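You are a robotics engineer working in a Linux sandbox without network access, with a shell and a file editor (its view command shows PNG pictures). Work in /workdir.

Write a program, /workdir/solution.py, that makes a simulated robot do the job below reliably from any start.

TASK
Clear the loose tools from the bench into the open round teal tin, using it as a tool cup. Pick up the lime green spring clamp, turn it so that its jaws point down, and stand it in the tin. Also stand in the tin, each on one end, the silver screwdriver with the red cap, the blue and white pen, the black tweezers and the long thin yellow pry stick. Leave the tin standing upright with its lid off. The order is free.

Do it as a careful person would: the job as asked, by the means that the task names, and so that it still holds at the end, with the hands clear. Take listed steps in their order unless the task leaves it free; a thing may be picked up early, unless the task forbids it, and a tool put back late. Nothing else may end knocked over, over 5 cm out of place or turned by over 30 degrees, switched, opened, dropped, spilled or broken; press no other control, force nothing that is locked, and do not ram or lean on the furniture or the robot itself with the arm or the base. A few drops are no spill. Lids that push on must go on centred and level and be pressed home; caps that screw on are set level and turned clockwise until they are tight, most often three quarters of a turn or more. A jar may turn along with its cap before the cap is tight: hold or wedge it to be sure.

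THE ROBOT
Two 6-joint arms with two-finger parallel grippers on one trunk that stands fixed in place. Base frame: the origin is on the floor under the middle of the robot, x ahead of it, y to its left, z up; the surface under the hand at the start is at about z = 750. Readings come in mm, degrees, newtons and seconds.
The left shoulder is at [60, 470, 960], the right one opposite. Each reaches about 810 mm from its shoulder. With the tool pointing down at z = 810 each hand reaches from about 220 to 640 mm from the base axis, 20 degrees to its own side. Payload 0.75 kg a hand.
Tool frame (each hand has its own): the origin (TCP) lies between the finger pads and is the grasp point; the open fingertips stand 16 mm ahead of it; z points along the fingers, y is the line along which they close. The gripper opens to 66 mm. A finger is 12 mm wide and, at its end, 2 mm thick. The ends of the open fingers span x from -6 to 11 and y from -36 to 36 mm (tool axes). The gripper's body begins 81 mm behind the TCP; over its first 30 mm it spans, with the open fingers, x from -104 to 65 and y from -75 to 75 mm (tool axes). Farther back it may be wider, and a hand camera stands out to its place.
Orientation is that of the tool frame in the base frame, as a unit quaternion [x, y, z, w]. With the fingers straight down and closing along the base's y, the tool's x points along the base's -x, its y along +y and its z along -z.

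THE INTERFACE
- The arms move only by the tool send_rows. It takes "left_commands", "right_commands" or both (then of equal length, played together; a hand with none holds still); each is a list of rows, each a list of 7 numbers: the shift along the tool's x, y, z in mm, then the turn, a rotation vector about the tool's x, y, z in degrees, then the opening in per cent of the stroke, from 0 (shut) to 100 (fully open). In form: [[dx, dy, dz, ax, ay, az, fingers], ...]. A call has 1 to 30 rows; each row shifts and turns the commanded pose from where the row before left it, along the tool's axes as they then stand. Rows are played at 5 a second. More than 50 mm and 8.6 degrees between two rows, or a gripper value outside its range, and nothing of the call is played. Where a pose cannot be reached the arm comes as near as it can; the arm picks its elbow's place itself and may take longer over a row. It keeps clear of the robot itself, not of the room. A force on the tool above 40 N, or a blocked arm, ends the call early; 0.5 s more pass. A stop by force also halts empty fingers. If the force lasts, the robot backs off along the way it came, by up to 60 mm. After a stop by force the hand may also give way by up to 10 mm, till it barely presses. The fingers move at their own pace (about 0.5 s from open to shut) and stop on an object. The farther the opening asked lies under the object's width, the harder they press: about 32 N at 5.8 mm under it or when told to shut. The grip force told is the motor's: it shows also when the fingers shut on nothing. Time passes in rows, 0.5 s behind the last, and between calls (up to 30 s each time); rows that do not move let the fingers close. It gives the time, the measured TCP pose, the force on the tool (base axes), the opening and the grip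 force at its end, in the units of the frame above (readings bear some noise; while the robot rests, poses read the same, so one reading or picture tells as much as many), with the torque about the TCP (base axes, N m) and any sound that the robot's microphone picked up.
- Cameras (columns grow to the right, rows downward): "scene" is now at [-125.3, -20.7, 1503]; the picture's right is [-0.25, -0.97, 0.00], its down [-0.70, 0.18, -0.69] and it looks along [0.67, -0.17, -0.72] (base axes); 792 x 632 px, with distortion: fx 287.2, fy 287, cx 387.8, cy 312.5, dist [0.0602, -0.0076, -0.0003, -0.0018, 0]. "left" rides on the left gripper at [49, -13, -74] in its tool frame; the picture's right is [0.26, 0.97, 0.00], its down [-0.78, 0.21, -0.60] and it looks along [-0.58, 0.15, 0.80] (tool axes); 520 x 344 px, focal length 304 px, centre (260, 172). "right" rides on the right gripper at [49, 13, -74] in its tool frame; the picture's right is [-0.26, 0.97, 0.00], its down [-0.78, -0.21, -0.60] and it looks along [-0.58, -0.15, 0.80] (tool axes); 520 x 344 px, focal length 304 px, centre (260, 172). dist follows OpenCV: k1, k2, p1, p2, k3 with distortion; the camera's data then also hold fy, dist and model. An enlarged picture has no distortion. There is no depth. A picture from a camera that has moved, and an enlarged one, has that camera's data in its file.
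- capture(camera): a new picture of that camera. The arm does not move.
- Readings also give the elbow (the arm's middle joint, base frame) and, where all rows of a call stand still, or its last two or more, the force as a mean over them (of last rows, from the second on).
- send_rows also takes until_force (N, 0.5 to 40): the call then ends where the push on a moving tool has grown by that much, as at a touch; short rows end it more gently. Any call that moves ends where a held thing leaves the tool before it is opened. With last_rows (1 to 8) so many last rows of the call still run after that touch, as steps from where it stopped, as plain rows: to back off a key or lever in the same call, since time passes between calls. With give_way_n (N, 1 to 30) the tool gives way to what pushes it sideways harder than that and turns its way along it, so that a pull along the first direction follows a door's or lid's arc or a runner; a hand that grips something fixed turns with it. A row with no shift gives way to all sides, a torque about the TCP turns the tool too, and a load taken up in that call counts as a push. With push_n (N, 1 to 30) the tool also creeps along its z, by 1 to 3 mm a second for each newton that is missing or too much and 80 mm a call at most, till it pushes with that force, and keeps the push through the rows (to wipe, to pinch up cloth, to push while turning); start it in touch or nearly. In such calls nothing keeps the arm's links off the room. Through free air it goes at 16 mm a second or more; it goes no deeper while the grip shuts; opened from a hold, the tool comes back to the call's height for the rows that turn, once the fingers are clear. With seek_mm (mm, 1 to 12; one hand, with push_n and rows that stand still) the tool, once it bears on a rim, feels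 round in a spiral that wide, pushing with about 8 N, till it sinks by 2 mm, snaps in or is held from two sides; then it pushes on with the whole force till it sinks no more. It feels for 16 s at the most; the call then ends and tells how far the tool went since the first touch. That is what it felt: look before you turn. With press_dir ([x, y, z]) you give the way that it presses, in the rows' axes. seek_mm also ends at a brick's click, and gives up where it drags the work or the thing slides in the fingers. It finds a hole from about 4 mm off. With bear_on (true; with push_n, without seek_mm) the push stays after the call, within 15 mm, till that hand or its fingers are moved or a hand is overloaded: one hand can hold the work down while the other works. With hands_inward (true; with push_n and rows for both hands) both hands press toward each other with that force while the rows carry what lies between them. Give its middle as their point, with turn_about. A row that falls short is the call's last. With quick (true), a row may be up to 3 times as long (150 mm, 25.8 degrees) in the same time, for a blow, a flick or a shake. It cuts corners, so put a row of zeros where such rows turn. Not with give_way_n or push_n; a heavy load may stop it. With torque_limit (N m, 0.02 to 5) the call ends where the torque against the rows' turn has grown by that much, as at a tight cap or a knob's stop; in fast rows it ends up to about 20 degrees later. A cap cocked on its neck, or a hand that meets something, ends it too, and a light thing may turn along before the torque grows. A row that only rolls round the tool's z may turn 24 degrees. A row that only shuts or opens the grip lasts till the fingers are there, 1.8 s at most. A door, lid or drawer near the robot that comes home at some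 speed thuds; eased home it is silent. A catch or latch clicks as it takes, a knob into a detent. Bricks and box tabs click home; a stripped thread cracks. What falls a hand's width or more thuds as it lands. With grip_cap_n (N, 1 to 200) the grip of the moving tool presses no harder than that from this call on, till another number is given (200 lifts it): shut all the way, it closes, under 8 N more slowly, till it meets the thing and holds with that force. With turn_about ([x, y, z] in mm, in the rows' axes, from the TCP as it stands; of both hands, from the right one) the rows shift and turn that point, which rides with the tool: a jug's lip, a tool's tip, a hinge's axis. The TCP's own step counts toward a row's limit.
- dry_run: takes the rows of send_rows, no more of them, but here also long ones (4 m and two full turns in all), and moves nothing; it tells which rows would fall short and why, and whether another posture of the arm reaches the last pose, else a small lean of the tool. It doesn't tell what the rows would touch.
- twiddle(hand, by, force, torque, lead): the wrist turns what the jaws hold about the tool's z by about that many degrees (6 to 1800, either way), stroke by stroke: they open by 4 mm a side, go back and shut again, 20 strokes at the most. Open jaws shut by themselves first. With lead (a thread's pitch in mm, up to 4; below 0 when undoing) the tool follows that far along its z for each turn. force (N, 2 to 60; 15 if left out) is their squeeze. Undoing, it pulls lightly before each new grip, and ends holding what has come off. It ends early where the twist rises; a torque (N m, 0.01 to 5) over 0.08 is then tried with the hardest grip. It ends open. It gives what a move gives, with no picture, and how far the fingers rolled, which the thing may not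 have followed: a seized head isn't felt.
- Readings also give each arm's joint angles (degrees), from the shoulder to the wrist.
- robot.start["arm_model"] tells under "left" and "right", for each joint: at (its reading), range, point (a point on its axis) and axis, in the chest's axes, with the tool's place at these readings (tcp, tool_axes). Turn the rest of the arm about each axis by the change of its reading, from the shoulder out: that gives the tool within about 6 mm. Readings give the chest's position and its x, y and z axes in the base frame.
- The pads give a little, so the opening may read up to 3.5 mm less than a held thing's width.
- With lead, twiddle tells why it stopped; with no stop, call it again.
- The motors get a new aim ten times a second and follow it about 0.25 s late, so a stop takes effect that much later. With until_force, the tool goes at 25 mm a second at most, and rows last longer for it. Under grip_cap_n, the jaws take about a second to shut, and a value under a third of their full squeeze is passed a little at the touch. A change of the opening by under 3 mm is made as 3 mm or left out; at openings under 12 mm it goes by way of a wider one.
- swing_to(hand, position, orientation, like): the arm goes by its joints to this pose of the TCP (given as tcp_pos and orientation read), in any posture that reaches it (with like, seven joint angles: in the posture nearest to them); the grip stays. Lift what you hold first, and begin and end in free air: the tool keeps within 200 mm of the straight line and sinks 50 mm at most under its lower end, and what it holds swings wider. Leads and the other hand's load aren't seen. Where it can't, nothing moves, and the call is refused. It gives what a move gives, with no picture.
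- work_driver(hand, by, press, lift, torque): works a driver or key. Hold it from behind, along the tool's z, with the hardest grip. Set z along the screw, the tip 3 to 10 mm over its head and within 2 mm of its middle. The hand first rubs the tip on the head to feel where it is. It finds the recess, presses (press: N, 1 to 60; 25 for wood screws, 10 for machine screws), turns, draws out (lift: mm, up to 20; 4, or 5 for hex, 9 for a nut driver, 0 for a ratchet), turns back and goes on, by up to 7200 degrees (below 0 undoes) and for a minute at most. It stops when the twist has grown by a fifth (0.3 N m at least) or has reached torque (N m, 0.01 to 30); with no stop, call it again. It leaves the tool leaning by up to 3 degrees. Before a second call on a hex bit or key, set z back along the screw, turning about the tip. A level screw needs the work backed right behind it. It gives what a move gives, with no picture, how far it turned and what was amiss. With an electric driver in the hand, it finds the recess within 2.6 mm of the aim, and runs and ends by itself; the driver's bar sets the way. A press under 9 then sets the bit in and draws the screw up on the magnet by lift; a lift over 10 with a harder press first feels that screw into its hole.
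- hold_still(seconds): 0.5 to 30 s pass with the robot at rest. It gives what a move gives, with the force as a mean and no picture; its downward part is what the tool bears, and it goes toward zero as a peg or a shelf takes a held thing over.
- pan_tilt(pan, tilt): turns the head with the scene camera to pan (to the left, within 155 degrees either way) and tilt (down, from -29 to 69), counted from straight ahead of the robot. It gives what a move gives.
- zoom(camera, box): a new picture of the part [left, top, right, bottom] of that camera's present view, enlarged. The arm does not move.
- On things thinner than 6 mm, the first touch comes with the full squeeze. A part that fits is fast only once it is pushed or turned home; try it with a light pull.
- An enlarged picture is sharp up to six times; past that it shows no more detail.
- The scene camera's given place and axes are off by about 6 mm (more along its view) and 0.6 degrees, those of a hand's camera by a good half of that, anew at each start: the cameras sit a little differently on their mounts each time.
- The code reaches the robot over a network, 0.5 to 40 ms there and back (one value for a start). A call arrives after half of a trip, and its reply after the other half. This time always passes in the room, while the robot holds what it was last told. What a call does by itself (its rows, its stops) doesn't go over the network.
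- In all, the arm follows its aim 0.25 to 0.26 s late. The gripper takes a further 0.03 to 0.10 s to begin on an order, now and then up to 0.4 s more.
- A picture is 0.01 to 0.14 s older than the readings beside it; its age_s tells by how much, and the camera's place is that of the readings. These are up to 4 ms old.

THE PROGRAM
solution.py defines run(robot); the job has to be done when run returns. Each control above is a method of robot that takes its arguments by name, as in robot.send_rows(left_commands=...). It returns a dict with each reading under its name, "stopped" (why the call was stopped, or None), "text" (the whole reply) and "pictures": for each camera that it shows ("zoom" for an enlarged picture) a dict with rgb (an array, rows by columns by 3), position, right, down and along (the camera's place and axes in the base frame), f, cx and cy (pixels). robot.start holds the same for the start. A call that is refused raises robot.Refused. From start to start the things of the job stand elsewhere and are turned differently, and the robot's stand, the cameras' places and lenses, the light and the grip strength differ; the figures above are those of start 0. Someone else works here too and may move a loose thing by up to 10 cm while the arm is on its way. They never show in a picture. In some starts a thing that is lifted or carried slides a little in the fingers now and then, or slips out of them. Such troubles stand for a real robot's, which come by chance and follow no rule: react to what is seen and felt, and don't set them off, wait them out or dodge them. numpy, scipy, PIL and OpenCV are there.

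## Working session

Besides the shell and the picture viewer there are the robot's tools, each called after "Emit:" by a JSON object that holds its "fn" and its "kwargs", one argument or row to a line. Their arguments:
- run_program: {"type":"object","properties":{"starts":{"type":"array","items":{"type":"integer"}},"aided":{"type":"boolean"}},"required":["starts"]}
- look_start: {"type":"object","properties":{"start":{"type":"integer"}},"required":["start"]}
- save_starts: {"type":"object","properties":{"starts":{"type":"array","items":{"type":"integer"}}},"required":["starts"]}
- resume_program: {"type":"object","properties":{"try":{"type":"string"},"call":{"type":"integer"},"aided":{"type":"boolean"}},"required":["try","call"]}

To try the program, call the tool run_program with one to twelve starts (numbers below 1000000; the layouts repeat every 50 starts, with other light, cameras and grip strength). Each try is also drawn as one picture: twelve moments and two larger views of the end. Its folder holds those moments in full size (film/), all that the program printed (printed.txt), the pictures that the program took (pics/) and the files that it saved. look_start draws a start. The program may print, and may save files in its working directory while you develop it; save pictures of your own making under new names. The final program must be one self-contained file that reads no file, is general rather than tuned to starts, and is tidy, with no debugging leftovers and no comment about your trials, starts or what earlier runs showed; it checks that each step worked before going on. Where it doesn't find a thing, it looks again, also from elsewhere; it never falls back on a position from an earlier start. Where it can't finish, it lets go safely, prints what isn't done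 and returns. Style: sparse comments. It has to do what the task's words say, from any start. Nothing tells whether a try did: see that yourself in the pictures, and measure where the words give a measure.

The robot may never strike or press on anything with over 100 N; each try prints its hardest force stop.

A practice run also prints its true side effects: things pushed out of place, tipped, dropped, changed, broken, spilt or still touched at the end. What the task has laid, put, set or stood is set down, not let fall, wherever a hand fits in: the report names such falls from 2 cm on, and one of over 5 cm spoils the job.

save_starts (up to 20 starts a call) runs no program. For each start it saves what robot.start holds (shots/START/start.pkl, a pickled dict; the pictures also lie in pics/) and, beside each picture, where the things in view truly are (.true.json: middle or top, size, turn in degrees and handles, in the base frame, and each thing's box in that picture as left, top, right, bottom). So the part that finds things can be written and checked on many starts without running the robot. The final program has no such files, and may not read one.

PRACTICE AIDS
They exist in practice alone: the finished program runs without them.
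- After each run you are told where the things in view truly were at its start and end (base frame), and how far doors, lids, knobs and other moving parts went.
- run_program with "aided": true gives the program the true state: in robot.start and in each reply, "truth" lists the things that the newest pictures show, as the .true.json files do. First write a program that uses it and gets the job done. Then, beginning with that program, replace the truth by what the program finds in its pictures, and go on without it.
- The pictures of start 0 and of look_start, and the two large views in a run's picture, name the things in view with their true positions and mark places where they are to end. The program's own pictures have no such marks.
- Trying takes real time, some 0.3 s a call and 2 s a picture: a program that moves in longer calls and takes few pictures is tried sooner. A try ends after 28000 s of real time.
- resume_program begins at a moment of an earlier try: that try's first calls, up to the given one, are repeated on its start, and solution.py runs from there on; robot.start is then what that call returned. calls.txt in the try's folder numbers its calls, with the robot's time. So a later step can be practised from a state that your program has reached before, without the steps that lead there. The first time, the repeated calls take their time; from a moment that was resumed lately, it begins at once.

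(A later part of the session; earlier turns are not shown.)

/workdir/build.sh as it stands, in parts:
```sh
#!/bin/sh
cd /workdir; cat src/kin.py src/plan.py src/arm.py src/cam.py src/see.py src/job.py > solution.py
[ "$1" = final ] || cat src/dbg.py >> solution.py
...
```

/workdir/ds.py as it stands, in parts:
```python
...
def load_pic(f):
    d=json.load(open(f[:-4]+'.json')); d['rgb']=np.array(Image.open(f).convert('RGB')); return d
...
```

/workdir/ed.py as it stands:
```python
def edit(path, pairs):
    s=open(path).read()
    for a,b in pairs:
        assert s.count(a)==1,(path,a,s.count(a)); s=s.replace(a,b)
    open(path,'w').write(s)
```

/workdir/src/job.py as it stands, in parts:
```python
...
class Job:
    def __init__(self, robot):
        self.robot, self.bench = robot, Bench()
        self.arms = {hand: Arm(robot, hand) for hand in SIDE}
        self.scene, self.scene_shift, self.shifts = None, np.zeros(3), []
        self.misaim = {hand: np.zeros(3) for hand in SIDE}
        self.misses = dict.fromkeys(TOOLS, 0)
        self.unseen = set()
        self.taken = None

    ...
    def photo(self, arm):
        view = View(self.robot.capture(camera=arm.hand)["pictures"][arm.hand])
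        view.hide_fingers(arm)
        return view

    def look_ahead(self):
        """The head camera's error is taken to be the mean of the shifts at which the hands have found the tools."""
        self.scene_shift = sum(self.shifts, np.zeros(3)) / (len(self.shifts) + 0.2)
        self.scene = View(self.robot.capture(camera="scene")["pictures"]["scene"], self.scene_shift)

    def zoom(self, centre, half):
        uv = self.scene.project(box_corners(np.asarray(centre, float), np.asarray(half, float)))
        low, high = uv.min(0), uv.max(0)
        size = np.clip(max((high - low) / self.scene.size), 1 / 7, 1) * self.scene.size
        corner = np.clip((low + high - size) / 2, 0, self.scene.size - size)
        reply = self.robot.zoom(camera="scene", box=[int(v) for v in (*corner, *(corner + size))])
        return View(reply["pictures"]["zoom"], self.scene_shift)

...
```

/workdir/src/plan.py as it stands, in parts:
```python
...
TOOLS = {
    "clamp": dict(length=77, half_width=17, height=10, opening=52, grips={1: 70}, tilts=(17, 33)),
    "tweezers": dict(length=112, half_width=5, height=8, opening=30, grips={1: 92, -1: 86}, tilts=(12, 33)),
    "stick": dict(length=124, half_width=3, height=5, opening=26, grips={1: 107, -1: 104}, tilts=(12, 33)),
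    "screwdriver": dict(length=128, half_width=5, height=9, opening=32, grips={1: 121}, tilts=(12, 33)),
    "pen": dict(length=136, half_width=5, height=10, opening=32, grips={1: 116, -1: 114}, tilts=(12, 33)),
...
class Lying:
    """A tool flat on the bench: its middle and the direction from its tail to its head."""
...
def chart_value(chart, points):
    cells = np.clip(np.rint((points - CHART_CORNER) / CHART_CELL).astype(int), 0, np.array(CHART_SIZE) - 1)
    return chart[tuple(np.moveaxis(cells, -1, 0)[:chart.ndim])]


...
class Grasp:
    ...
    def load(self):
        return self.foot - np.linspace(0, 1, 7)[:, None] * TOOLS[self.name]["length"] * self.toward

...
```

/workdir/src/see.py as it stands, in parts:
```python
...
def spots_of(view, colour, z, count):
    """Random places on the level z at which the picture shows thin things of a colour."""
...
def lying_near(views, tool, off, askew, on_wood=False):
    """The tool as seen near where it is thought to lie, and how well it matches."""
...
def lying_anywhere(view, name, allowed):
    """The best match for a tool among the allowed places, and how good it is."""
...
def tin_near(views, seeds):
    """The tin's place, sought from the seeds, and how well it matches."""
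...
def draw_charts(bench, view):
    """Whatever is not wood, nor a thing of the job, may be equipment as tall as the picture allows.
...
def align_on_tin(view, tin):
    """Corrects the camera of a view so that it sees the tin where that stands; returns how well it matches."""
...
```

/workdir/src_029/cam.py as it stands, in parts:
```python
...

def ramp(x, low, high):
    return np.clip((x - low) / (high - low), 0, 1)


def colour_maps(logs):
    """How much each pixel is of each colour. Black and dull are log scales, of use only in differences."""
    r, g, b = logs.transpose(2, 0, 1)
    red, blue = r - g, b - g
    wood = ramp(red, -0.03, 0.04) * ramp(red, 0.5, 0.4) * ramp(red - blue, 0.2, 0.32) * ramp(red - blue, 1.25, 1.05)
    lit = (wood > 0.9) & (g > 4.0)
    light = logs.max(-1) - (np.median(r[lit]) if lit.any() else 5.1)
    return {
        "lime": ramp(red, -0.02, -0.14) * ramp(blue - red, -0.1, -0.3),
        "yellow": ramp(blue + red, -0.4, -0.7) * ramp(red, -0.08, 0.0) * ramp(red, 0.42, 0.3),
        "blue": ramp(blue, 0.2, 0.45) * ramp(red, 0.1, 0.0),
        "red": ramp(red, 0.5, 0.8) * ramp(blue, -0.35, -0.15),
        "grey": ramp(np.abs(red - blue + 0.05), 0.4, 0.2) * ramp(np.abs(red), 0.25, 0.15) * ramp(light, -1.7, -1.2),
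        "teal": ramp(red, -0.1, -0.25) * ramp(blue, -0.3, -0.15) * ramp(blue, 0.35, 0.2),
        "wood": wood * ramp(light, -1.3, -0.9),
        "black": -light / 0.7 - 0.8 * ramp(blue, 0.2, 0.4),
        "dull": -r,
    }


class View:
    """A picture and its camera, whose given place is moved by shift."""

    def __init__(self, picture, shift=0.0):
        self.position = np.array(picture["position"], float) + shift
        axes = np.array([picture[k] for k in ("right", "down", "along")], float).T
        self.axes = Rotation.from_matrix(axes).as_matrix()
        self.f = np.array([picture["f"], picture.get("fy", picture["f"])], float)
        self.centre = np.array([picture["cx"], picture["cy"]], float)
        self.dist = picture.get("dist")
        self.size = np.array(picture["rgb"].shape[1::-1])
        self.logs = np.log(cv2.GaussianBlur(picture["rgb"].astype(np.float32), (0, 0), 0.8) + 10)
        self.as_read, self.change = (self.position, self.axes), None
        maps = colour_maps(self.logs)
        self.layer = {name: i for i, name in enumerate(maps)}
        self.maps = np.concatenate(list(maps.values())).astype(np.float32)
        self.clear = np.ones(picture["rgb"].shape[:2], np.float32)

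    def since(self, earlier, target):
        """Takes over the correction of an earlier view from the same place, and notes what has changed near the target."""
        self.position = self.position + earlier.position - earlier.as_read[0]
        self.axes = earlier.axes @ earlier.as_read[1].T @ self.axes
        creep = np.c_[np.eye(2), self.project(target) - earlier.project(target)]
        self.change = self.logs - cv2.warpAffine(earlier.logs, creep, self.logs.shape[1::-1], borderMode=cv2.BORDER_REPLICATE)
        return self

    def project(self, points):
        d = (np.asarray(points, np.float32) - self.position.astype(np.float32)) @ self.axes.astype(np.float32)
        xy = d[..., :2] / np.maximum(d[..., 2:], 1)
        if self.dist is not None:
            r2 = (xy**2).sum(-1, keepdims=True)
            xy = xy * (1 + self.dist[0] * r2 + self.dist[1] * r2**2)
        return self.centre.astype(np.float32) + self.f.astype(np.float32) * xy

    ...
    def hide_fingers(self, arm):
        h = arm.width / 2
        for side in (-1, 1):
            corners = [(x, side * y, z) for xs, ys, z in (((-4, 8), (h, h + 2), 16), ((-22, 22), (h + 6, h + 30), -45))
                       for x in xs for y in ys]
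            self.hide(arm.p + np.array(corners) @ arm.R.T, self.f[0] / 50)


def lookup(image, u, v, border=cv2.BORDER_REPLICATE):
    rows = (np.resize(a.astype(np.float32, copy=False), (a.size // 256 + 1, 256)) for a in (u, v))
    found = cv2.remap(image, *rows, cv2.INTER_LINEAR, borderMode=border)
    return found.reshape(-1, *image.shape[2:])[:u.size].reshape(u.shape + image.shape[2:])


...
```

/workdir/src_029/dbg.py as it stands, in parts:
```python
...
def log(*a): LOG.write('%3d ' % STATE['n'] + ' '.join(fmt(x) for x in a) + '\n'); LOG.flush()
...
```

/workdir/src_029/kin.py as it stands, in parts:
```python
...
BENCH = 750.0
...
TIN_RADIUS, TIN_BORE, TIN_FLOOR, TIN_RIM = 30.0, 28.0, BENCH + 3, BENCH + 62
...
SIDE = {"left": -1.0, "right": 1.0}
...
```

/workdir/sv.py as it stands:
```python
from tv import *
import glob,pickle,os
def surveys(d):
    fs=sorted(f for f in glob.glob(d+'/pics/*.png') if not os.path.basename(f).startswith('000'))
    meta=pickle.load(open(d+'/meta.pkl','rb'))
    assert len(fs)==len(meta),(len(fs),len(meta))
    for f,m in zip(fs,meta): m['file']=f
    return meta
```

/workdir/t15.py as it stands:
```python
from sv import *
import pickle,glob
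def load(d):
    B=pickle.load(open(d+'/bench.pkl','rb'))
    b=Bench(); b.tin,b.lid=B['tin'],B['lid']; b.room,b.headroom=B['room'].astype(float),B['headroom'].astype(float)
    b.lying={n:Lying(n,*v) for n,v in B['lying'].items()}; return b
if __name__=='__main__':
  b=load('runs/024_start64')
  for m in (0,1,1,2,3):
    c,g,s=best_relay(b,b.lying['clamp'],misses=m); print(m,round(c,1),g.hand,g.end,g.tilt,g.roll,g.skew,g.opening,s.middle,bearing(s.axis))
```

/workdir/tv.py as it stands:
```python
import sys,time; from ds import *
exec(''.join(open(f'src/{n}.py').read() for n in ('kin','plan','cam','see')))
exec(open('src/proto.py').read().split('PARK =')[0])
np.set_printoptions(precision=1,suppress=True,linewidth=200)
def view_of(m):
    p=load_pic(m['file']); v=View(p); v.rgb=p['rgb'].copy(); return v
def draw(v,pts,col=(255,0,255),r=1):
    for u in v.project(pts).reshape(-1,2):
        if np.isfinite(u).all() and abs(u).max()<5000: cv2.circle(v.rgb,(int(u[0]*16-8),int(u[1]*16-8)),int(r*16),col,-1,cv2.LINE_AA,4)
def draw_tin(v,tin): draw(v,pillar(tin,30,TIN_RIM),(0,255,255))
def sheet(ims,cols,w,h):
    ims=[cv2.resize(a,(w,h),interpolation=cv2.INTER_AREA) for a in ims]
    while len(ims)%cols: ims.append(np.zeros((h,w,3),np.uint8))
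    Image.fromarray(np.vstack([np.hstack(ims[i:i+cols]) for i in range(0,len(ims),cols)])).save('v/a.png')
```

View /workdir/v/a.png

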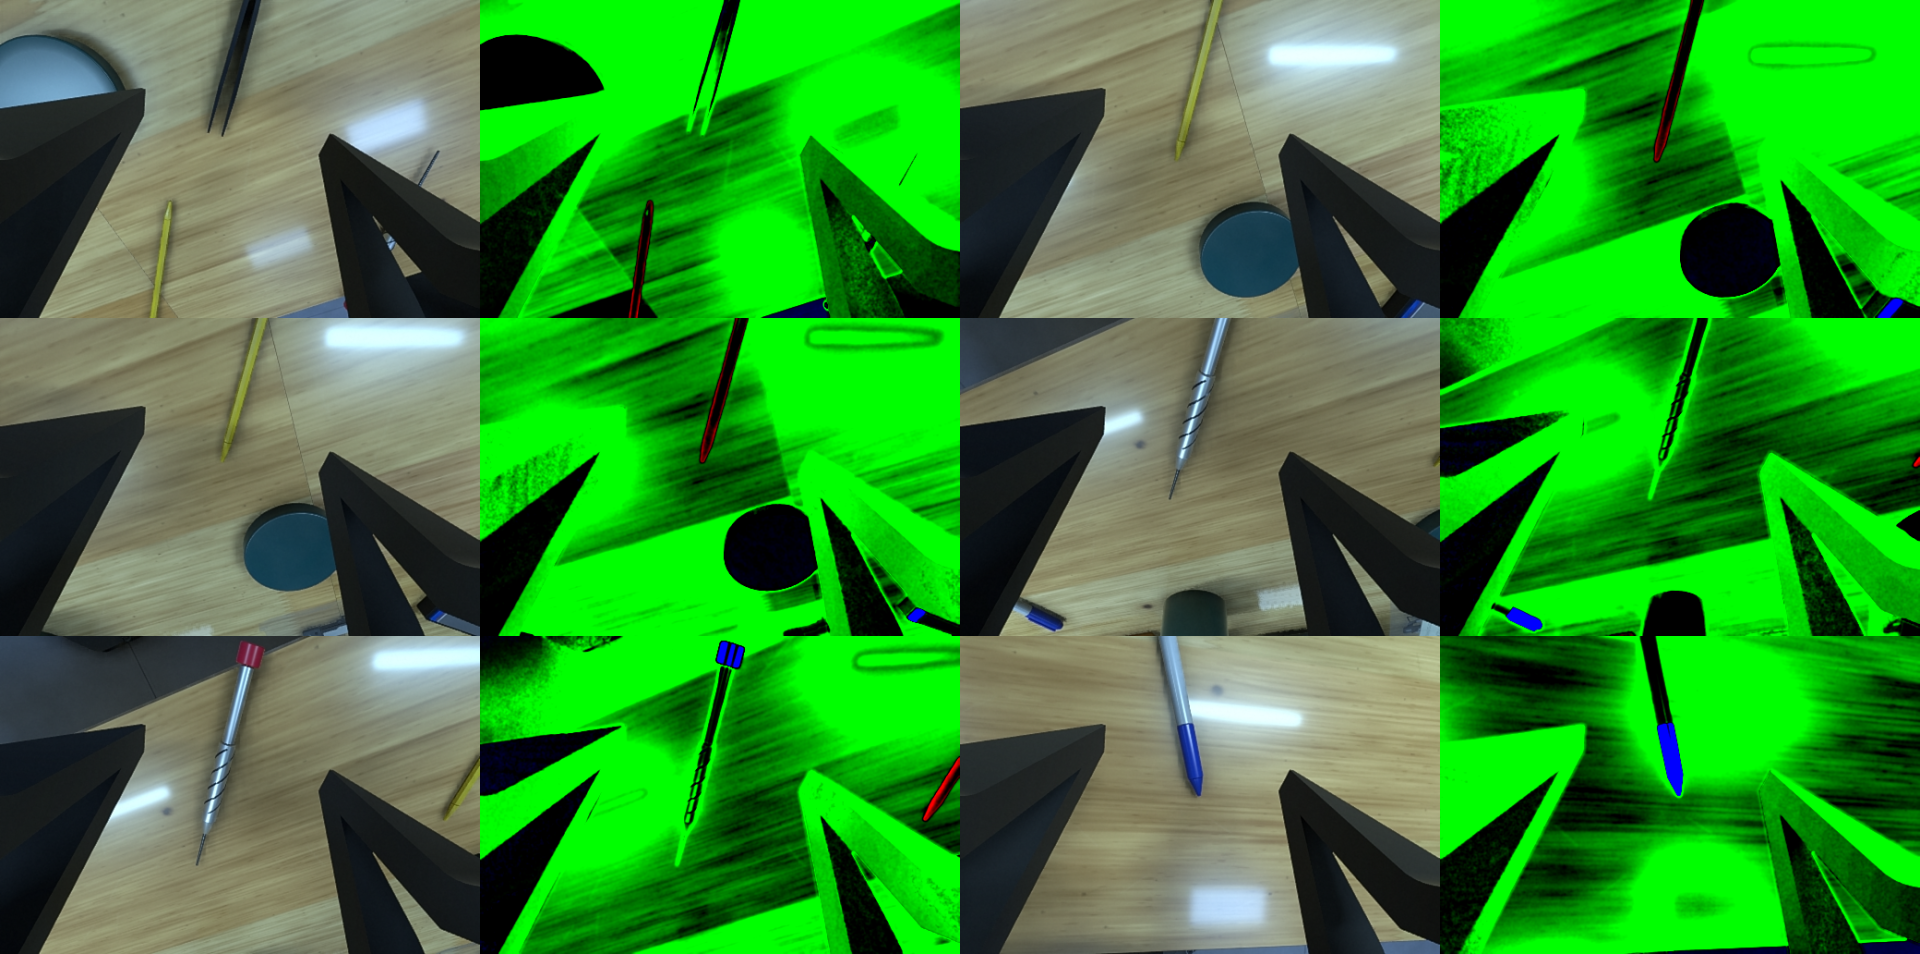

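```bash
cd /workdir && cat > t28.py <<'E'
from sv import *
import sys
def chroma(rgb):
    L=np.log(cv2.resize(rgb,None,fx=.25,fy=.25,interpolation=cv2.INTER_AREA).astype(np.float32)+10).reshape(-1,3)
    r,g,b=L.T; ok=(g>4.2)&(r-b>0.02)&(r-b<1.3)&(r-g>-0.2)&(r-g<0.5)&(L.max(1)<5.55)
    if ok.mean()<0.1: return None
    c=np.c_[r-g,b-g][ok]; return np.array([*np.median(c,0),np.median(g[ok]),ok.mean(),*np.percentile(c[:,0]-c[:,1],[50,80])])
R={}
for d in sorted(glob.glob('runs/02[4589]_start*')+glob.glob('runs/031_start*')):
    M=surveys(d); row={}
    for m in M:
        cam=m['file'].split('_')[-1][:-4]; tags=[f['tag'] for f in m.get('fits',[])]
        if cam in('left','right'): key=cam[0]+('P' if 'near' in tags else 'W')
        elif cam=='zoom': key='zS' if 'survey' in tags else None
        else: key='sc'
        if key and len(row.get(key,[]))<6:
            c=chroma(load_pic(m['file'])['rgb'])
            if c is not None: row.setdefault(key,[]).append(c)
    R[d]=row
    print(d[5:].ljust(13),' '.join('%s %5.2f %5.2f ±%.2f'%(k,*np.median(row[k],0)[:2],np.std(np.array(row[k])[:,4])) if k in row else ' '*20 for k in ('sc','zS','lP','lW','rP','rW')),flush=True)
pickle.dump(R,open('v/chroma.pkl','wb'))
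E
python t28.py
```

```text
024_start59   sc  0.01 -0.06 ±0.00 zS  0.20 -0.38 ±0.00 lP  0.17 -0.40 ±0.12 lW  0.15 -0.38 ±0.01 rP  0.17 -0.37 ±0.02 rW  0.15 -0.37 ±0.01
024_start61   sc  0.15 -0.31 ±0.00 zS  0.19 -0.37 ±0.00 lP  0.17 -0.32 ±0.05                      rP  0.18 -0.34 ±0.01 rW  0.17 -0.32 ±0.00
024_start62   sc  0.13 -0.34 ±0.00 zS  0.16 -0.36 ±0.00 lP  0.17 -0.29 ±0.01                      rP  0.12 -0.30 ±0.05 rW  0.09 -0.26 ±0.00
024_start63   sc  0.13 -0.25 ±0.01 zS  0.20 -0.37 ±0.00 lP  0.18 -0.31 ±0.03 lW  0.16 -0.31 ±0.00 rP  0.20 -0.38 ±0.01 rW  0.20 -0.38 ±0.01
024_start64   sc  0.16 -0.32 ±0.00 zS  0.19 -0.35 ±0.00 lP  0.17 -0.33 ±0.04                      rP  0.12 -0.33 ±0.01 rW  0.13 -0.32 ±0.01
024_start65   sc  0.16 -0.31 ±0.00 zS  0.19 -0.36 ±0.00 lP  0.20 -0.36 ±0.06 lW  0.15 -0.31 ±0.00 rP  0.17 -0.33 ±0.00 rW  0.18 -0.36 ±0.00
024_start66                        zS  0.19 -0.34 ±0.00 lP  0.17 -0.32 ±0.04 lW  0.14 -0.30 ±0.01 rP  0.26 -0.38 ±0.01 rW  0.22 -0.34 ±0.00
024_start67   sc  0.02 -0.05 ±0.00 zS  0.20 -0.39 ±0.00 lP  0.16 -0.35 ±0.07 lW  0.16 -0.35 ±0.00 rP  0.18 -0.38 ±0.03 rW  0.17 -0.36 ±0.00
025_start14   sc  0.03 -0.05 ±0.00 zS  0.22 -0.40 ±0.00 lP  0.15 -0.32 ±0.06                      rP  0.20 -0.42 ±0.02 rW  0.20 -0.41 ±0.01
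025_start20   sc  0.16 -0.30 ±0.00 zS  0.19 -0.31 ±0.00 lP  0.17 -0.29 ±0.03 lW  0.17 -0.30 ±0.00 rP  0.19 -0.31 ±0.01 rW  0.19 -0.32 ±0.00
025_start21   sc  0.02 -0.05 ±0.00 zS  0.20 -0.39 ±0.00 lP  0.17 -0.36 ±0.02 lW  0.16 -0.36 ±0.00 rP  0.27 -0.39 ±0.04 rW  0.29 -0.45 ±0.01
025_start22   sc  0.13 -0.31 ±0.00 zS  0.16 -0.33 ±0.00 lP  0.18 -0.31 ±0.06 lW  0.14 -0.31 ±0.00 rP  0.13 -0.36 ±0.04 rW  0.14 -0.35 ±0.00
025_start23   sc  0.14 -0.30 ±0.00 zS  0.17 -0.34 ±0.00 lP  0.13 -0.30 ±0.04 lW  0.12 -0.30 ±0.00 rP  0.16 -0.33 ±0.03 rW  0.15 -0.32 ±0.00
025_start24   sc  0.14 -0.34 ±0.00 zS  0.17 -0.36 ±0.00 lP  0.22 -0.40 ±0.02                      rP  0.15 -0.39 ±0.01 rW  0.13 -0.35 ±0.00
025_start25   sc  0.08 -0.08 ±0.01 zS  0.21 -0.34 ±0.00 lP  0.16 -0.28 ±0.01 lW  0.17 -0.32 ±0.00 rP  0.20 -0.33 ±0.01 rW  0.19 -0.34 ±0.00
025_start64   sc  0.16 -0.32 ±0.00 zS  0.19 -0.35 ±0.00 lP  0.17 -0.33 ±0.04                      rP  0.11 -0.31 ±0.01 rW  0.13 -0.33 ±0.01
028_start14   sc  0.03 -0.05 ±0.00 zS  0.22 -0.40 ±0.00 lP  0.18 -0.37 ±0.05                      rP  0.23 -0.45 ±0.01 rW  0.20 -0.41 ±0.01
028_start20   sc  0.16 -0.30 ±0.00 zS  0.19 -0.31 ±0.00 lP  0.18 -0.31 ±0.06 lW  0.17 -0.30 ±0.00 rP  0.21 -0.34 ±0.01 rW  0.19 -0.32 ±0.00
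028_start25   sc  0.08 -0.08 ±0.00 zS  0.21 -0.34 ±0.00 lP  0.21 -0.32 ±0.05 lW  0.17 -0.32 ±0.00 rP  0.20 -0.33 ±0.01 rW  0.18 -0.34 ±0.00
028_start64   sc  0.16 -0.32 ±0.00 zS  0.19 -0.35 ±0.00 lP  0.16 -0.32 ±0.02                      rP  0.12 -0.31 ±0.03 rW  0.12 -0.32 ±0.00
029_start26   sc  0.14 -0.29 ±0.00 zS  0.17 -0.32 ±0.00 lP  0.10 -0.25 ±0.01 lW  0.07 -0.24 ±0.00 rP  0.13 -0.26 ±0.02 rW  0.13 -0.28 ±0.00
029_start27   sc  0.16 -0.33 ±0.00 zS  0.19 -0.36 ±0.00 lP  0.19 -0.34 ±0.03 lW  0.16 -0.32 ±0.01 rP  0.16 -0.33 ±0.01 rW  0.18 -0.35 ±0.01
029_start28   sc  0.06 -0.05 ±0.01 zS  0.21 -0.37 ±0.00 lP  0.22 -0.35 ±0.07 lW  0.19 -0.33 ±0.00 rP  0.20 -0.33 ±0.01 rW  0.19 -0.34 ±0.01
029_start29   sc  0.15 -0.30 ±0.00 zS  0.18 -0.33 ±0.00 lP  0.21 -0.34 ±0.03 lW  0.18 -0.32 ±0.00 rP  0.21 -0.36 ±0.00 rW  0.19 -0.35 ±0.00
029_start30   sc  0.16 -0.32 ±0.00 zS  0.19 -0.36 ±0.00 lP  0.22 -0.35 ±0.03 lW  0.18 -0.33 ±0.00 rP  0.15 -0.33 ±0.01 rW  0.16 -0.35 ±0.00
029_start31   sc  0.02 -0.05 ±0.00 zS  0.20 -0.38 ±0.00 lP  0.21 -0.37 ±0.01 lW  0.19 -0.35 ±0.02 rP  0.19 -0.40 ±0.01 rW  0.16 -0.35 ±0.01
029_start32   sc  0.15 -0.33 ±0.00 zS  0.19 -0.38 ±0.00 lP  0.18 -0.34 ±0.04 lW  0.16 -0.33 ±0.00 rP  0.19 -0.35 ±0.03 rW  0.17 -0.34 ±0.00
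029_start33   sc  0.13 -0.32 ±0.00 zS  0.16 -0.35 ±0.00 lP  0.17 -0.30 ±0.03 lW  0.15 -0.31 ±0.00 rP  0.13 -0.31 ±0.03 rW  0.13 -0.31 ±0.00
031_start100  sc  0.15 -0.32 ±0.00 zS  0.18 -0.35 ±0.00 lP  0.15 -0.30 ±0.04 lW  0.14 -0.31 ±0.01 rP  0.18 -0.35 ±0.04 rW  0.16 -0.33 ±0.00
031_start101  sc  0.16 -0.31 ±0.00 zS  0.19 -0.34 ±0.00 lP  0.25 -0.39 ±0.03 lW  0.20 -0.35 ±0.02 rP  0.18 -0.32 ±0.00 rW  0.19 -0.35 ±0.00
031_start102  sc  0.13 -0.34 ±0.00 zS  0.17 -0.36 ±0.00 lP  0.15 -0.33 ±0.05 lW  0.13 -0.33 ±0.00 rP  0.12 -0.34 ±0.02 rW  0.13 -0.34 ±0.00
031_start103  sc  0.14 -0.31 ±0.00 zS  0.17 -0.33 ±0.00 lP -0.02 -0.20 ±0.03                      rP  0.18 -0.37 ±0.01 rW  0.18 -0.34 ±0.00
031_start104  sc  0.14 -0.28 ±0.00 zS  0.18 -0.33 ±0.00 lP  0.16 -0.29 ±0.07 lW  0.13 -0.27 ±0.01 rP  0.14 -0.30 ±0.02 rW  0.14 -0.30 ±0.01
031_start105  sc  0.17 -0.31 ±0.00 zS  0.21 -0.35 ±0.00 lP  0.19 -0.30 ±0.07 lW  0.17 -0.31 ±0.00 rP  0.17 -0.30 ±0.04 rW  0.16 -0.29 ±0.01
031_start106  sc  0.16 -0.31 ±0.00 zS  0.20 -0.32 ±0.00 lP  0.21 -0.33 ±0.06 lW  0.17 -0.33 ±0.00 rP  0.20 -0.36 ±0.02 rW  0.20 -0.36 ±0.00
031_start107  sc  0.10 -0.35 ±0.00 zS  0.13 -0.37 ±0.00 lP  0.20 -0.38 ±0.02 lW  0.16 -0.35 ±0.01 rP  0.15 -0.37 ±0.01 rW  0.14 -0.36 ±0.00
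031_start108  sc  0.16 -0.30 ±0.00 zS  0.20 -0.36 ±0.00 lP  0.14 -0.25 ±0.05                      rP  0.15 -0.34 ±0.01 rW  0.16 -0.34 ±0.00
031_start109  sc  0.03 -0.02 ±0.00 zS  0.23 -0.39 ±0.00 lP  0.20 -0.35 ±0.08 lW  0.17 -0.35 ±0.00 rP  0.24 -0.41 ±0.02 rW  0.21 -0.39 ±0.02
```

Emit:
{"fn": "save_starts", "kwargs": {
  "starts": [150,151,152,153,154,155,156,157,158,159,160,161,162,163,164,165,166,167,168,169]
}}

```text
shots/150: start.pkl, pics/000_scene.true.json, pics/000_right.true.json, pics/000_left.true.json
shots/151: start.pkl, pics/000_scene.true.json, pics/000_right.true.json, pics/000_left.true.json
shots/152: start.pkl, pics/000_scene.true.json, pics/000_right.true.json, pics/000_left.true.json
shots/153: start.pkl, pics/000_scene.true.json, pics/000_right.true.json, pics/000_left.true.json
shots/154: start.pkl, pics/000_scene.true.json, pics/000_right.true.json, pics/000_left.true.json
shots/155: start.pkl, pics/000_scene.true.json, pics/000_right.true.json, pics/000_left.true.json
shots/156: start.pkl, pics/000_scene.true.json, pics/000_right.true.json, pics/000_left.true.json
shots/157: start.pkl, pics/000_scene.true.json, pics/000_right.true.json, pics/000_left.true.json
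shots/158: start.pkl, pics/000_scene.true.json, pics/000_right.true.json, pics/000_left.true.json
shots/159: start.pkl, pics/000_scene.true.json, pics/000_right.true.json, pics/000_left.true.json
shots/160: start.pkl, pics/000_scene.true.json, pics/000_right.true.json, pics/000_left.true.json
shots/161: start.pkl, pics/000_scene.true.json, pics/000_right.true.json, pics/000_left.true.json
shots/162: start.pkl, pics/000_scene.true.json, pics/000_right.true.json, pics/000_left.true.json
shots/163: start.pkl, pics/000_scene.true.json, pics/000_right.true.json, pics/000_left.true.json
shots/164: start.pkl, pics/000_scene.true.json, pics/000_right.true.json, pics/000_left.true.json
shots/165: start.pkl, pics/000_scene.true.json, pics/000_right.true.json, pics/000_left.true.json
shots/166: start.pkl, pics/000_scene.true.json, pics/000_right.true.json, pics/000_left.true.json
shots/167: start.pkl, pics/000_scene.true.json, pics/000_right.true.json, pics/000_left.true.json
shots/168: start.pkl, pics/000_scene.true.json, pics/000_right.true.json, pics/000_left.true.json
shots/169: start.pkl, pics/000_scene.true.json, pics/000_right.true.json, pics/000_left.true.json
```

Emit:
{"fn": "save_starts", "kwargs": {
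  "starts": [200,201,202,203,204,205,206,207,208,209,210,211,212,213,214,215,216,217,218,219]
}}

```text
shots/200: start.pkl, pics/000_scene.true.json, pics/000_right.true.json, pics/000_left.true.json
shots/201: start.pkl, pics/000_scene.true.json, pics/000_right.true.json, pics/000_left.true.json
shots/202: start.pkl, pics/000_scene.true.json, pics/000_right.true.json, pics/000_left.true.json
shots/203: start.pkl, pics/000_scene.true.json, pics/000_right.true.json, pics/000_left.true.json
shots/204: start.pkl, pics/000_scene.true.json, pics/000_right.true.json, pics/000_left.true.json
shots/205: start.pkl, pics/000_scene.true.json, pics/000_right.true.json, pics/000_left.true.json
shots/206: start.pkl, pics/000_scene.true.json, pics/000_right.true.json, pics/000_left.true.json
shots/207: start.pkl, pics/000_scene.true.json, pics/000_right.true.json, pics/000_left.true.json
shots/208: start.pkl, pics/000_scene.true.json, pics/000_right.true.json, pics/000_left.true.json
shots/209: start.pkl, pics/000_scene.true.json, pics/000_right.true.json, pics/000_left.true.json
shots/210: start.pkl, pics/000_scene.true.json, pics/000_right.true.json, pics/000_left.true.json
shots/211: start.pkl, pics/000_scene.true.json, pics/000_right.true.json, pics/000_left.true.json
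shots/212: start.pkl, pics/000_scene.true.json, pics/000_right.true.json, pics/000_left.true.json
shots/213: start.pkl, pics/000_scene.true.json, pics/000_right.true.json, pics/000_left.true.json
shots/214: start.pkl, pics/000_scene.true.json, pics/000_right.true.json, pics/000_left.true.json
shots/215: start.pkl, pics/000_scene.true.json, pics/000_right.true.json, pics/000_left.true.json
shots/216: start.pkl, pics/000_scene.true.json, pics/000_right.true.json, pics/000_left.true.json
shots/217: start.pkl, pics/000_scene.true.json, pics/000_right.true.json, pics/000_left.true.json
shots/218: start.pkl, pics/000_scene.true.json, pics/000_right.true.json, pics/000_left.true.json
shots/219: start.pkl, pics/000_scene.true.json, pics/000_right.true.json, pics/000_left.true.json
```

```bash
cd /workdir && cat > t29.py <<'E'
from sv import *
ZONE=np.array([(x,y,750.) for x in range(330,561,8) for y in range(-350,451,8)])
def tint(pic):
    v=View(pic); uv=v.project(ZONE); ok=((uv>0)&(uv<v.size)).all(1)&((ZONE-v.position)@v.axes[:,2]>20)
    L=lookup(v.logs,uv[ok,0],uv[ok,1])
    if len(L)<50: return None
    L=L[L[:,1]>np.percentile(L[:,1],60)-0.4]; c=L-L[:,1:2]; w=c[:,0]-c[:,2]
    g=cv2.cvtColor(pic['rgb'],cv2.COLOR_RGB2GRAY).astype(np.float32)
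    noise=np.median(np.abs(g-cv2.blur(g,(3,3))))
    return np.array([*np.median(c,0)[[0,2]],*np.median(c[w>np.median(w)],0)[[0,2]],np.median(L[:,1]),len(L),noise,(pic['rgb'].max(-1)>=254).mean()])
if __name__=='__main__':
  rows={}
  for d in sorted(glob.glob('shots/*')):
    S=pickle.load(open(d+'/start.pkl','rb'))
    for cam,pic in S['pictures'].items():
        t=tint(pic)
        if t is not None: rows.setdefault(cam,[]).append([int(d[6:]),*t])
  np.set_printoptions(precision=2)
  for cam,r in rows.items():
    r=np.array(r); print(cam,len(r)); print(np.percentile(r[:,1:],[0,5,25,50,75,95,100],axis=0))
    dev=np.abs(r[:,3:5]-np.median(r[:,3:5],0)).max(1); print(r[np.argsort(-dev)[:4]])
  pickle.dump(rows,open('v/tints.pkl','wb'))
E
python t29.py
```

```text
scene 60
[[   0.11   -0.43    0.14   -0.45    4.79 1696.      0.56    0.  ]
 [   0.13   -0.41    0.16   -0.43    4.89 1942.8     0.56    0.  ]
 [   0.17   -0.37    0.18   -0.4     4.97 2264.      0.67    0.  ]
 [   0.18   -0.36    0.2    -0.38    5.02 2466.5     0.89    0.  ]
 [   0.2    -0.33    0.22   -0.36    5.11 2669.75    1.11    0.  ]
 [   0.23   -0.3     0.25   -0.33    5.26 2723.25    1.44    0.02]
 [   0.24   -0.28    0.26   -0.31    5.41 2742.      1.56    0.06]]
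[[ 206.      0.13   -0.28    0.16   -0.31    5.06 2704.      0.56    0.01]
 [ 201.      0.18   -0.29    0.21   -0.31    4.89 2464.      0.78    0.  ]
 [ 218.      0.21   -0.43    0.23   -0.45    5.07 2710.      1.33    0.  ]
 [   1.      0.11   -0.33    0.14   -0.35    4.88 2407.      0.67    0.  ]]
right 45
[[   0.07   -0.4     0.12   -0.43    4.53  756.      0.67    0.  ]
 [   0.11   -0.39    0.13   -0.42    4.8   908.4     0.8     0.  ]
 [   0.14   -0.36    0.17   -0.39    4.94 1160.      1.      0.  ]
 [   0.16   -0.33    0.19   -0.37    5.04 1248.      1.33    0.  ]
 [   0.18   -0.32    0.21   -0.36    5.15 1348.      1.67    0.01]
 [   0.22   -0.24    0.24   -0.31    5.26 1535.6     1.89    0.02]
 [   0.27   -0.08    0.29   -0.26    5.3  1569.      2.      0.04]]
[[ 167.      0.11   -0.23    0.12   -0.26    5.3   887.      1.89    0.03]
 [  15.      0.07   -0.08    0.15   -0.27    4.53 1451.      1.44    0.  ]
 [ 169.      0.27   -0.37    0.29   -0.4     4.8  1282.      1.33    0.  ]
 [ 206.      0.13   -0.27    0.16   -0.3     4.96 1551.      1.67    0.  ]]
left 60
[[   0.03   -0.37    0.1    -0.43    4.71  307.      0.67    0.  ]
 [   0.11   -0.36    0.14   -0.4     4.82  515.85    0.77    0.  ]
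 [   0.14   -0.33    0.18   -0.38    4.91  774.75    1.      0.  ]
 [   0.16   -0.31    0.19   -0.36    5.    960.5     1.22    0.01]
 [   0.19   -0.29    0.22   -0.34    5.06 1071.5     1.36    0.01]
 [   0.22   -0.26    0.25   -0.3     5.12 1218.3     1.89    0.02]
 [   0.26   -0.22    0.29   -0.27    5.54 1457.      2.22    0.38]]
[[ 166.      0.26   -0.37    0.29   -0.43    4.83  852.      1.22    0.  ]
 [ 155.      0.09   -0.22    0.12   -0.27    5.04 1000.      1.78    0.01]
 [ 167.      0.11   -0.23    0.15   -0.27    5.06  774.      1.33    0.01]
 [  11.      0.03   -0.3     0.1    -0.37    5.54  757.      0.89    0.38]]
```

```bash
cd /workdir && cat > /tmp/e.py <<'E'
from ed import edit
edit('src/cam.py',[
('''def ramp(x, low, high):''','''WOOD_TINT = np.array([0.19, 0.0, -0.37])
WORK_AREA = np.array([(x, y, BENCH) for x in range(330, 561, 8) for y in range(-350, 451, 8)])


def ramp(x, low, high):'''),
('''    """A picture and its camera, whose given place is moved by shift."""

    def __init__(self, picture, shift=0.0):''','''    """A picture and its camera, whose given place is moved by shift.
    Casts gathers the colour casts of that camera's pictures; their median is taken out."""

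    def __init__(self, picture, casts, shift=0.0):'''),
('''        self.logs = np.log(cv2.GaussianBlur(picture["rgb"].astype(np.float32), (0, 0), 0.8) + 10)
''','''        rgb = cv2.GaussianBlur(picture["rgb"].astype(np.float32), (0, 0), 0.8)
        casts += self.cast_on_wood(rgb)
        gains = np.exp(-np.median(casts or [np.zeros(3)], 0)).astype(np.float32)
        self.logs = np.log(np.minimum(rgb * gains, 255) + 10)
'''),
('''    def since(self, earlier, target):''','''    def cast_on_wood(self, rgb):
        """The cast, as a list of one or none, from the bench top where that is neither dark nor paled by glare."""
        uv = self.project(WORK_AREA[(WORK_AREA - self.position) @ self.axes[:, 2] > 20])
        u, v = uv[((uv >= 0) & (uv < self.size)).all(1)].astype(int).T
        if len(u) < 200:
            return []
        logs = np.log(rgb[v, u] + 10)
        tints = (logs - logs[:, 1:2])[logs[:, 1] > np.percentile(logs[:, 1], 60) - 0.4]
        warmth = tints[:, 0] - tints[:, 2]
        return [np.median(tints[warmth >= np.median(warmth)], 0) - WOOD_TINT]

    def since(self, earlier, target):'''),
])
edit('src/job.py',[
('''        self.misaim = {''','''        self.casts = {camera: [] for camera in ("scene", *SIDE)}
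        self.misaim = {'''),
('''["pictures"][arm.hand])''','''["pictures"][arm.hand], self.casts[arm.hand])'''),
('''["pictures"]["scene"], self.scene_shift)''','''["pictures"]["scene"], self.casts["scene"], self.scene_shift)'''),
('''View(reply["pictures"]["zoom"], self.scene_shift)''','''View(reply["pictures"]["zoom"], self.casts["scene"], self.scene_shift)'''),
])
edit('tv.py',[("def view_of(m):\n    p=load_pic(m['file']); v=View(p);","def view_of(m,casts=None):\n    p=load_pic(m['file']); v=View(p,[] if casts is None else casts);")])
E
PYTHONPATH=. python /tmp/e.py && cat > t30.py <<'E'
from sv import *
np.set_printoptions(precision=2)
for d in sorted(glob.glob('runs/031_start10[0-4]')+glob.glob('runs/025_start21')):
    M=surveys(d); C={}
    for m in M:
        cam=m['file'].split('_')[-1][:-4]; tags=[f['tag'] for f in m.get('fits',[])]
        key=cam+('P' if 'near' in tags else 'S' if 'survey' in tags else '')
        if len(C.setdefault(key,[]))<10: view_of(m,C[key])
    print(d,*['%s %d %s±%s'%(k,len(c),np.median(c,0)[[0,2]],np.ptp(c,axis=0)[[0,2]]) for k,c in C.items() if c],sep='\n   ')
E
python t30.py
```

```text
runs/025_start21
   scene 8 [ 0.02 -0.06]±[0. 0.]
   zoom 10 [ 0.03 -0.07]±[0.01 0.  ]
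   zoomS 8 [ 0.04 -0.07]±[0. 0.]
   leftP 8 [ 0.01 -0.04]±[0.05 0.04]
   right 10 [ 0.14 -0.12]±[0.01 0.03]
   rightP 7 [ 0.11 -0.09]±[0.06 0.06]
   left 8 [ 0.01 -0.07]±[0.01 0.  ]
runs/031_start100
   scene 8 [ 0.   -0.02]±[0. 0.]
   zoom 10 [ 0.01 -0.02]±[0.   0.02]
   zoomS 8 [ 0.01 -0.03]±[0. 0.]
   rightP 8 [ 0.01 -0.02]±[0.02 0.03]
   left 8 [ 0.   -0.01]±[0.01 0.  ]
   leftP 5 [-0.01  0.02]±[0.02 0.03]
   right 10 [-0.01  0.  ]±[0.   0.01]
runs/031_start101
   scene 6 [0.01 0.01]±[0. 0.]
   zoom 10 [ 0.03 -0.01]±[0.03 0.02]
   zoomS 5 [ 0.03 -0.  ]±[0. 0.]
   rightP 4 [0.01 0.  ]±[0.01 0.01]
   left 9 [ 0.07 -0.06]±[0.01 0.03]
   leftP 6 [ 0.08 -0.05]±[0.02 0.03]
   right 10 [0.03 0.  ]±[0.01 0.01]
   leftS 1 [ 0.07 -0.04]±[0. 0.]
runs/031_start102
   scene 8 [-0.01 -0.04]±[0. 0.]
   zoom 10 [-0.   -0.04]±[0.   0.01]
   zoomS 8 [ 0.01 -0.04]±[0. 0.]
   rightP 8 [-0.03  0.01]±[0.05 0.1 ]
   left 8 [-0.01 -0.04]±[0. 0.]
   leftP 9 [-0.   -0.01]±[0.03 0.03]
   right 10 [-0.03  0.02]±[0.01 0.02]
runs/031_start103
   scene 10 [-0.01  0.01]±[0. 0.]
   zoom 10 [-0.  0.]±[0. 0.]
   zoomS 10 [0.01 0.  ]±[0. 0.]
   rightP 2 [ 0.02 -0.03]±[0.01 0.  ]
   leftP 10 [-0.19  0.12]±[0.02 0.03]
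   right 10 [0.02 0.01]±[0.01 0.  ]
runs/031_start104
   scene 9 [-0.01  0.03]±[0. 0.]
   zoom 10 [-0.03  0.05]±[0.04 0.01]
   zoomS 9 [0.   0.01]±[0. 0.]
   rightP 5 [-0.03  0.05]±[0.04 0.04]
   leftP 10 [-0.01  0.04]±[0.07 0.13]
   right 10 [-0.01  0.04]±[0.01 0.03]
   left 4 [-0.02  0.05]±[0. 0.]
```

```bash
cd /workdir && cat > t31.py <<'E'
"""hand looks before picks, rescored"""
from sv import *
import sys,re,types
def arm_of(m,d,W):
    cam=m['file'].split('_')[-1][:-4]; s=1 if cam=='left' else -1
    A=Rotation.from_matrix(np.array([[0.26*s,0.97,0],[-0.78,0.21*s,-0.6],[-0.58,0.15*s,0.8]]).T).as_matrix()
    v=View(load_pic(m['file']),[]); R=v.axes@A.T
    w=[x for n,h,x in W if n<m['n'] and h==cam[0]][-1]
    return types.SimpleNamespace(p=v.position-R@[49,-13*s,-74],R=R,width=w)
def looks(d):
    M=surveys(d); W=[(int(l.split()[0]),l.split()[1],float(re.search(r' w ([-0-9.]+)/',l)[1])) for l in open(d+'/trace.txt')]
    C={'left':[],'right':[]}; last=-9
    for m in M:
        cam=m['file'].split('_')[-1][:-4]
        if cam not in C: continue
        v=view_of(m,C[cam])
        for f in m.get('fits',[]):
            if f['tag']=='near':
                v.hide_fingers(arm_of(m,d,W)); L=lambda t: Lying(t['name'],t['middle'],t['axis'])
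                yield m,v,L(f['prior']),L(f['tool']),m['n']-last>3; last=m['n']
if __name__=='__main__':
  out=[]
  for d in sys.argv[1:]:
    logged={int(l.split()[0]):float(l.split()[2]) for l in open(d+'/log.txt') if l.split()[1]=='near'}
    for m,v,prior,fit,first in looks(d):
        t,val=lying_near([v],prior,*((16,6) if first else (5,2.5)))
        out.append((d[5:],m['n'],t.name,logged[m['n']],val,np.linalg.norm(t.middle-fit.middle)))
  for n in TOOLS:
    a=np.array([o[3:] for o in out if o[2]==n]); print(n,len(a),'old',np.percentile(a[:,0],[0,5,25,50]).round(2).tolist(),'new',np.percentile(a[:,1],[0,5,25,50]).round(2).tolist(),'moved',np.percentile(a[:,2],[50,90,100]).round(1).tolist())
  for o in out:
    if min(o[3:5])<0.25 or o[5]>3: print(*o[:3],'%.2f %.2f %.1f'%o[3:])
E
time python t31.py runs/031_start* runs/029_start* runs/025_start21
```

```text
clamp 80 old [0.41, 0.47, 0.55, 0.64] new [0.41, 0.46, 0.55, 0.66] moved [0.2, 1.7, 3.8]
tweezers 44 old [0.32, 0.37, 0.44, 0.46] new [0.32, 0.37, 0.44, 0.46] moved [0.2, 4.2, 5.0]
stick 46 old [0.01, 0.05, 0.37, 0.41] new [0.32, 0.33, 0.4, 0.42] moved [0.1, 2.5, 5.0]
screwdriver 55 old [0.0, 0.03, 0.41, 0.43] new [0.3, 0.39, 0.42, 0.44] moved [0.2, 4.6, 30.5]
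pen 51 old [0.13, 0.24, 0.36, 0.38] new [0.24, 0.27, 0.36, 0.39] moved [0.1, 0.8, 2.8]
031_start101 151 stick 0.48 0.50 4.8
031_start103 117 tweezers 0.46 0.49 5.0
031_start103 120 tweezers 0.41 0.42 4.9
031_start103 191 stick 0.02 0.48 0.7
031_start103 197 stick 0.05 0.46 0.4
031_start103 203 stick 0.01 0.56 0.4
031_start103 209 screwdriver 0.03 0.62 30.5
031_start103 215 screwdriver 0.03 0.85 6.4
031_start103 221 screwdriver 0.03 0.60 27.6
031_start103 227 pen 0.13 0.37 1.0
031_start103 230 pen 0.16 0.33 1.6
031_start103 304 stick 0.09 0.81 1.6
031_start103 310 stick 0.06 0.33 4.4
031_start103 316 stick 0.06 0.60 0.7
031_start103 322 screwdriver 0.02 0.60 26.9
031_start103 328 screwdriver 0.05 0.79 6.0
031_start103 334 screwdriver -0.00 0.31 27.9
031_start104 393 pen 0.23 0.26 0.1
031_start106 327 pen 0.25 0.24 0.1
031_start107 219 stick 0.44 0.43 5.0
029_start27 84 tweezers 0.54 0.54 4.9
029_start29 8 clamp 0.47 0.45 3.8
025_start21 140 tweezers 0.38 0.37 5.0
025_start21 143 tweezers 0.39 0.39 5.0
real	0m45.667s
user	0m44.325s
sys	0m1.273s
```

```bash
cd /workdir && cat > t32.py <<'E'
import t31,tv,sv
from t31 import *
from t15 import load
base=tv.load_pic; rng=np.random.default_rng(1)
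AUG=dict(plain=lambda a:a,dark=lambda a:a*0.5,bright=lambda a:a*1.55,blur=lambda a:cv2.GaussianBlur(a,(0,0),1.6),noise=lambda a:a+rng.normal(size=a.shape)*8,
  cool=lambda a:a*[0.8,1,1.2],warm=lambda a:a*[1.2,1,0.8],green=lambda a:a*[0.87,1.1,0.87])
for k,f in AUG.items():
    def lp(p,f=f):
        x=dict(base(p)); x['rgb']=np.clip(f(x['rgb'].astype(np.float32)),0,255).astype(np.uint8); return x
    tv.load_pic=lp; near={}; anyw={}; tin=[]; al=[]; area=[]
    for d in sys.argv[1:]:
        for m,v,prior,fit,first in looks(d):
            if first:
                t,val=lying_near([v],prior,16,6); near.setdefault(t.name,[]).append(val if np.linalg.norm(t.middle-fit.middle)<8 else -1)
        M=surveys(d); C=[]; sc=view_of(M[0],C); vs=[view_of(m,C) for m in M[1:3]]; b=load(d); a0=(b.room>20).sum()
        p,val=max((tin_near([v],spots_of(v,'teal',TIN_RIM,4000)) for v in vs),key=lambda f:f[1]); tin.append(val if np.linalg.norm(p-b.tin)<4 else -1)
        draw_charts(b,sc); area.append((b.room>20).sum()/a0); free=ndimage.maximum_filter(b.room,13)>20
        for n in TOOLS:
            t,val=max((lying_anywhere(v,n,lambda p:chart_value(free,p)) for v in vs),key=lambda f:f[1])
            anyw.setdefault(n,[]).append(val if t is not None and np.linalg.norm(t.middle-b.lying[n].middle)<6 and t.axis@b.lying[n].axis>0.99 else -1)
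        C={'left':[],'right':[]}
        for m in [m for m in M if any(f['tag']=='align' for f in m.get('fits',[]))][::3]:
            f=[f for f in m['fits'] if f['tag']=='align'][0]; v=view_of(m,C[m['file'].split('_')[-1][:-4]]); al.append(align_on_tin(v,f['tin']))
    print(k.ljust(7),'near',*['%s %.2f'%(n[:3],min(near[n])) for n in TOOLS],'| survey',*['%s %.2f'%(n[:3],min(anyw[n])) for n in TOOLS],'| tin %.2f align %.2f area %.2f-%.2f'%(min(tin),min(al),min(area),max(area)),flush=True)
E
time python t32.py runs/031_start10[0147] runs/029_start31
```

```text
plain   near cla 0.52 twe 0.50 sti 0.40 scr 0.41 pen 0.38 | survey cla 0.78 twe 0.81 sti 0.81 scr 0.81 pen 0.81 | tin 0.79 align 0.51 area 0.99-1.00
dark    near cla 0.52 twe 0.46 sti 0.33 scr 0.41 pen 0.39 | survey cla 0.79 twe 0.79 sti 0.76 scr 0.79 pen 0.81 | tin 0.78 align 0.48 area 0.99-1.01
bright  near cla 0.17 twe 0.51 sti 0.42 scr 0.41 pen 0.29 | survey cla -1.00 twe -1.00 sti 0.82 scr 0.71 pen -1.00 | tin 0.79 align 0.24 area 0.14-0.44
blur    near cla 0.52 twe 0.46 sti 0.42 scr 0.41 pen 0.38 | survey cla 0.78 twe 0.70 sti 0.76 scr 0.75 pen 0.80 | tin 0.75 align 0.45 area 1.00-1.01
noise   near cla 0.52 twe 0.50 sti 0.37 scr 0.41 pen 0.38 | survey cla 0.78 twe 0.81 sti 0.79 scr 0.80 pen 0.81 | tin 0.78 align 0.52 area 0.98-1.00
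cool    near cla 0.52 twe 0.50 sti 0.41 scr 0.41 pen 0.35 | survey cla 0.78 twe 0.81 sti 0.81 scr 0.81 pen 0.81 | tin 0.79 align 0.51 area 0.98-1.00
warm    near cla 0.52 twe 0.51 sti 0.42 scr 0.41 pen 0.39 | survey cla 0.78 twe 0.81 sti 0.81 scr 0.79 pen 0.79 | tin 0.79 align 0.51 area 0.89-1.01
green   near cla 0.52 twe 0.51 sti 0.44 scr 0.41 pen 0.38 | survey cla 0.78 twe 0.81 sti 0.82 scr 0.80 pen 0.81 | tin 0.79 align 0.53 area 0.99-1.00
real	3m30.715s
user	3m33.686s
sys	0m2.708s
```

```bash
cd /workdir && cat > /tmp/e.py <<'E'
from ed import edit
edit('src/cam.py',[
('''def colour_maps(logs):''','''def balanced(rgb, cast):
    """The picture without its cast. Burnt-out white stays white, and burnt-out red on wood is restored."""
    r, g, b = (rgb * np.exp(-cast * ramp(rgb.min(-1, keepdims=True), 250, 220))).transpose(2, 0, 1)
    restored = g * np.clip(np.sqrt(g / (b + 1)), 1, 1.22) * ramp(rgb[..., 0], 240, 250)
    return np.dstack([np.maximum(r, restored), g, b]).astype(np.float32)


def colour_maps(logs):'''),
('''        gains = np.exp(-np.median(casts or [np.zeros(3)], 0)).astype(np.float32)
        self.logs = np.log(np.minimum(rgb * gains, 255) + 10)
''','''        self.logs = np.log(balanced(rgb, np.median(casts or [np.zeros(3)], 0)) + 10)
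'''),
('''where that is neither dark nor paled by glare."""''','''where that is not dark, burnt out or paled by glare."""'''),
('''        if len(u) < 200:
            return []
        logs = np.log(rgb[v, u] + 10)
        tints = (logs - logs[:, 1:2])[logs[:, 1] > np.percentile(logs[:, 1], 60) - 0.4]
''','''        if len(u) < 200:
            return []
        logs = np.log(rgb[v, u] + 10)
        tints = (logs - logs[:, 1:2])[(logs[:, 1] > np.percentile(logs[:, 1], 60) - 0.4) & (rgb[v, u].max(1) < 245)]
        if len(tints) < 0.3 * len(logs):
            return []
'''),
])
edit('t32.py',[("AUG=dict(","AUG=dict(plain=lambda a:a,b13=lambda a:a*1.3,bright=lambda a:a*1.55,b18=lambda a:a*1.8,wb=lambda a:a*[1.55,1.3,1.1],cb=lambda a:a*[1.1,1.35,1.55])\ndict(")])
E
PYTHONPATH=. python /tmp/e.py && time python t32.py runs/031_start10[0147] runs/029_start31
```

```text
plain   near cla 0.52 twe 0.50 sti 0.40 scr 0.41 pen 0.38 | survey cla 0.78 twe 0.81 sti 0.81 scr 0.81 pen 0.81 | tin 0.79 align 0.51 area 0.99-1.00
b13     near cla 0.48 twe 0.51 sti 0.42 scr 0.41 pen 0.37 | survey cla 0.78 twe 0.81 sti 0.81 scr 0.82 pen 0.81 | tin 0.79 align 0.52 area 0.91-1.00
bright  near cla 0.26 twe 0.51 sti 0.43 scr 0.41 pen 0.30 | survey cla 0.75 twe 0.82 sti 0.82 scr 0.76 pen -1.00 | tin 0.79 align 0.52 area 0.52-0.96
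b18     near cla 0.20 twe 0.52 sti 0.42 scr 0.26 pen 0.24 | survey cla -1.00 twe -1.00 sti 0.71 scr 0.76 pen -1.00 | tin 0.80 align 0.32 area 0.21-0.57
wb      near cla 0.19 twe 0.51 sti 0.44 scr 0.41 pen 0.33 | survey cla 0.71 twe 0.73 sti -1.00 scr -1.00 pen 0.51 | tin 0.79 align 0.53 area 0.87-1.05
cb      near cla 0.32 twe 0.51 sti 0.42 scr 0.41 pen 0.36 | survey cla 0.78 twe 0.81 sti 0.81 scr 0.81 pen 0.80 | tin 0.79 align 0.52 area 0.80-1.00
real	2m55.994s
user	2m57.786s
sys	0m2.352s
```

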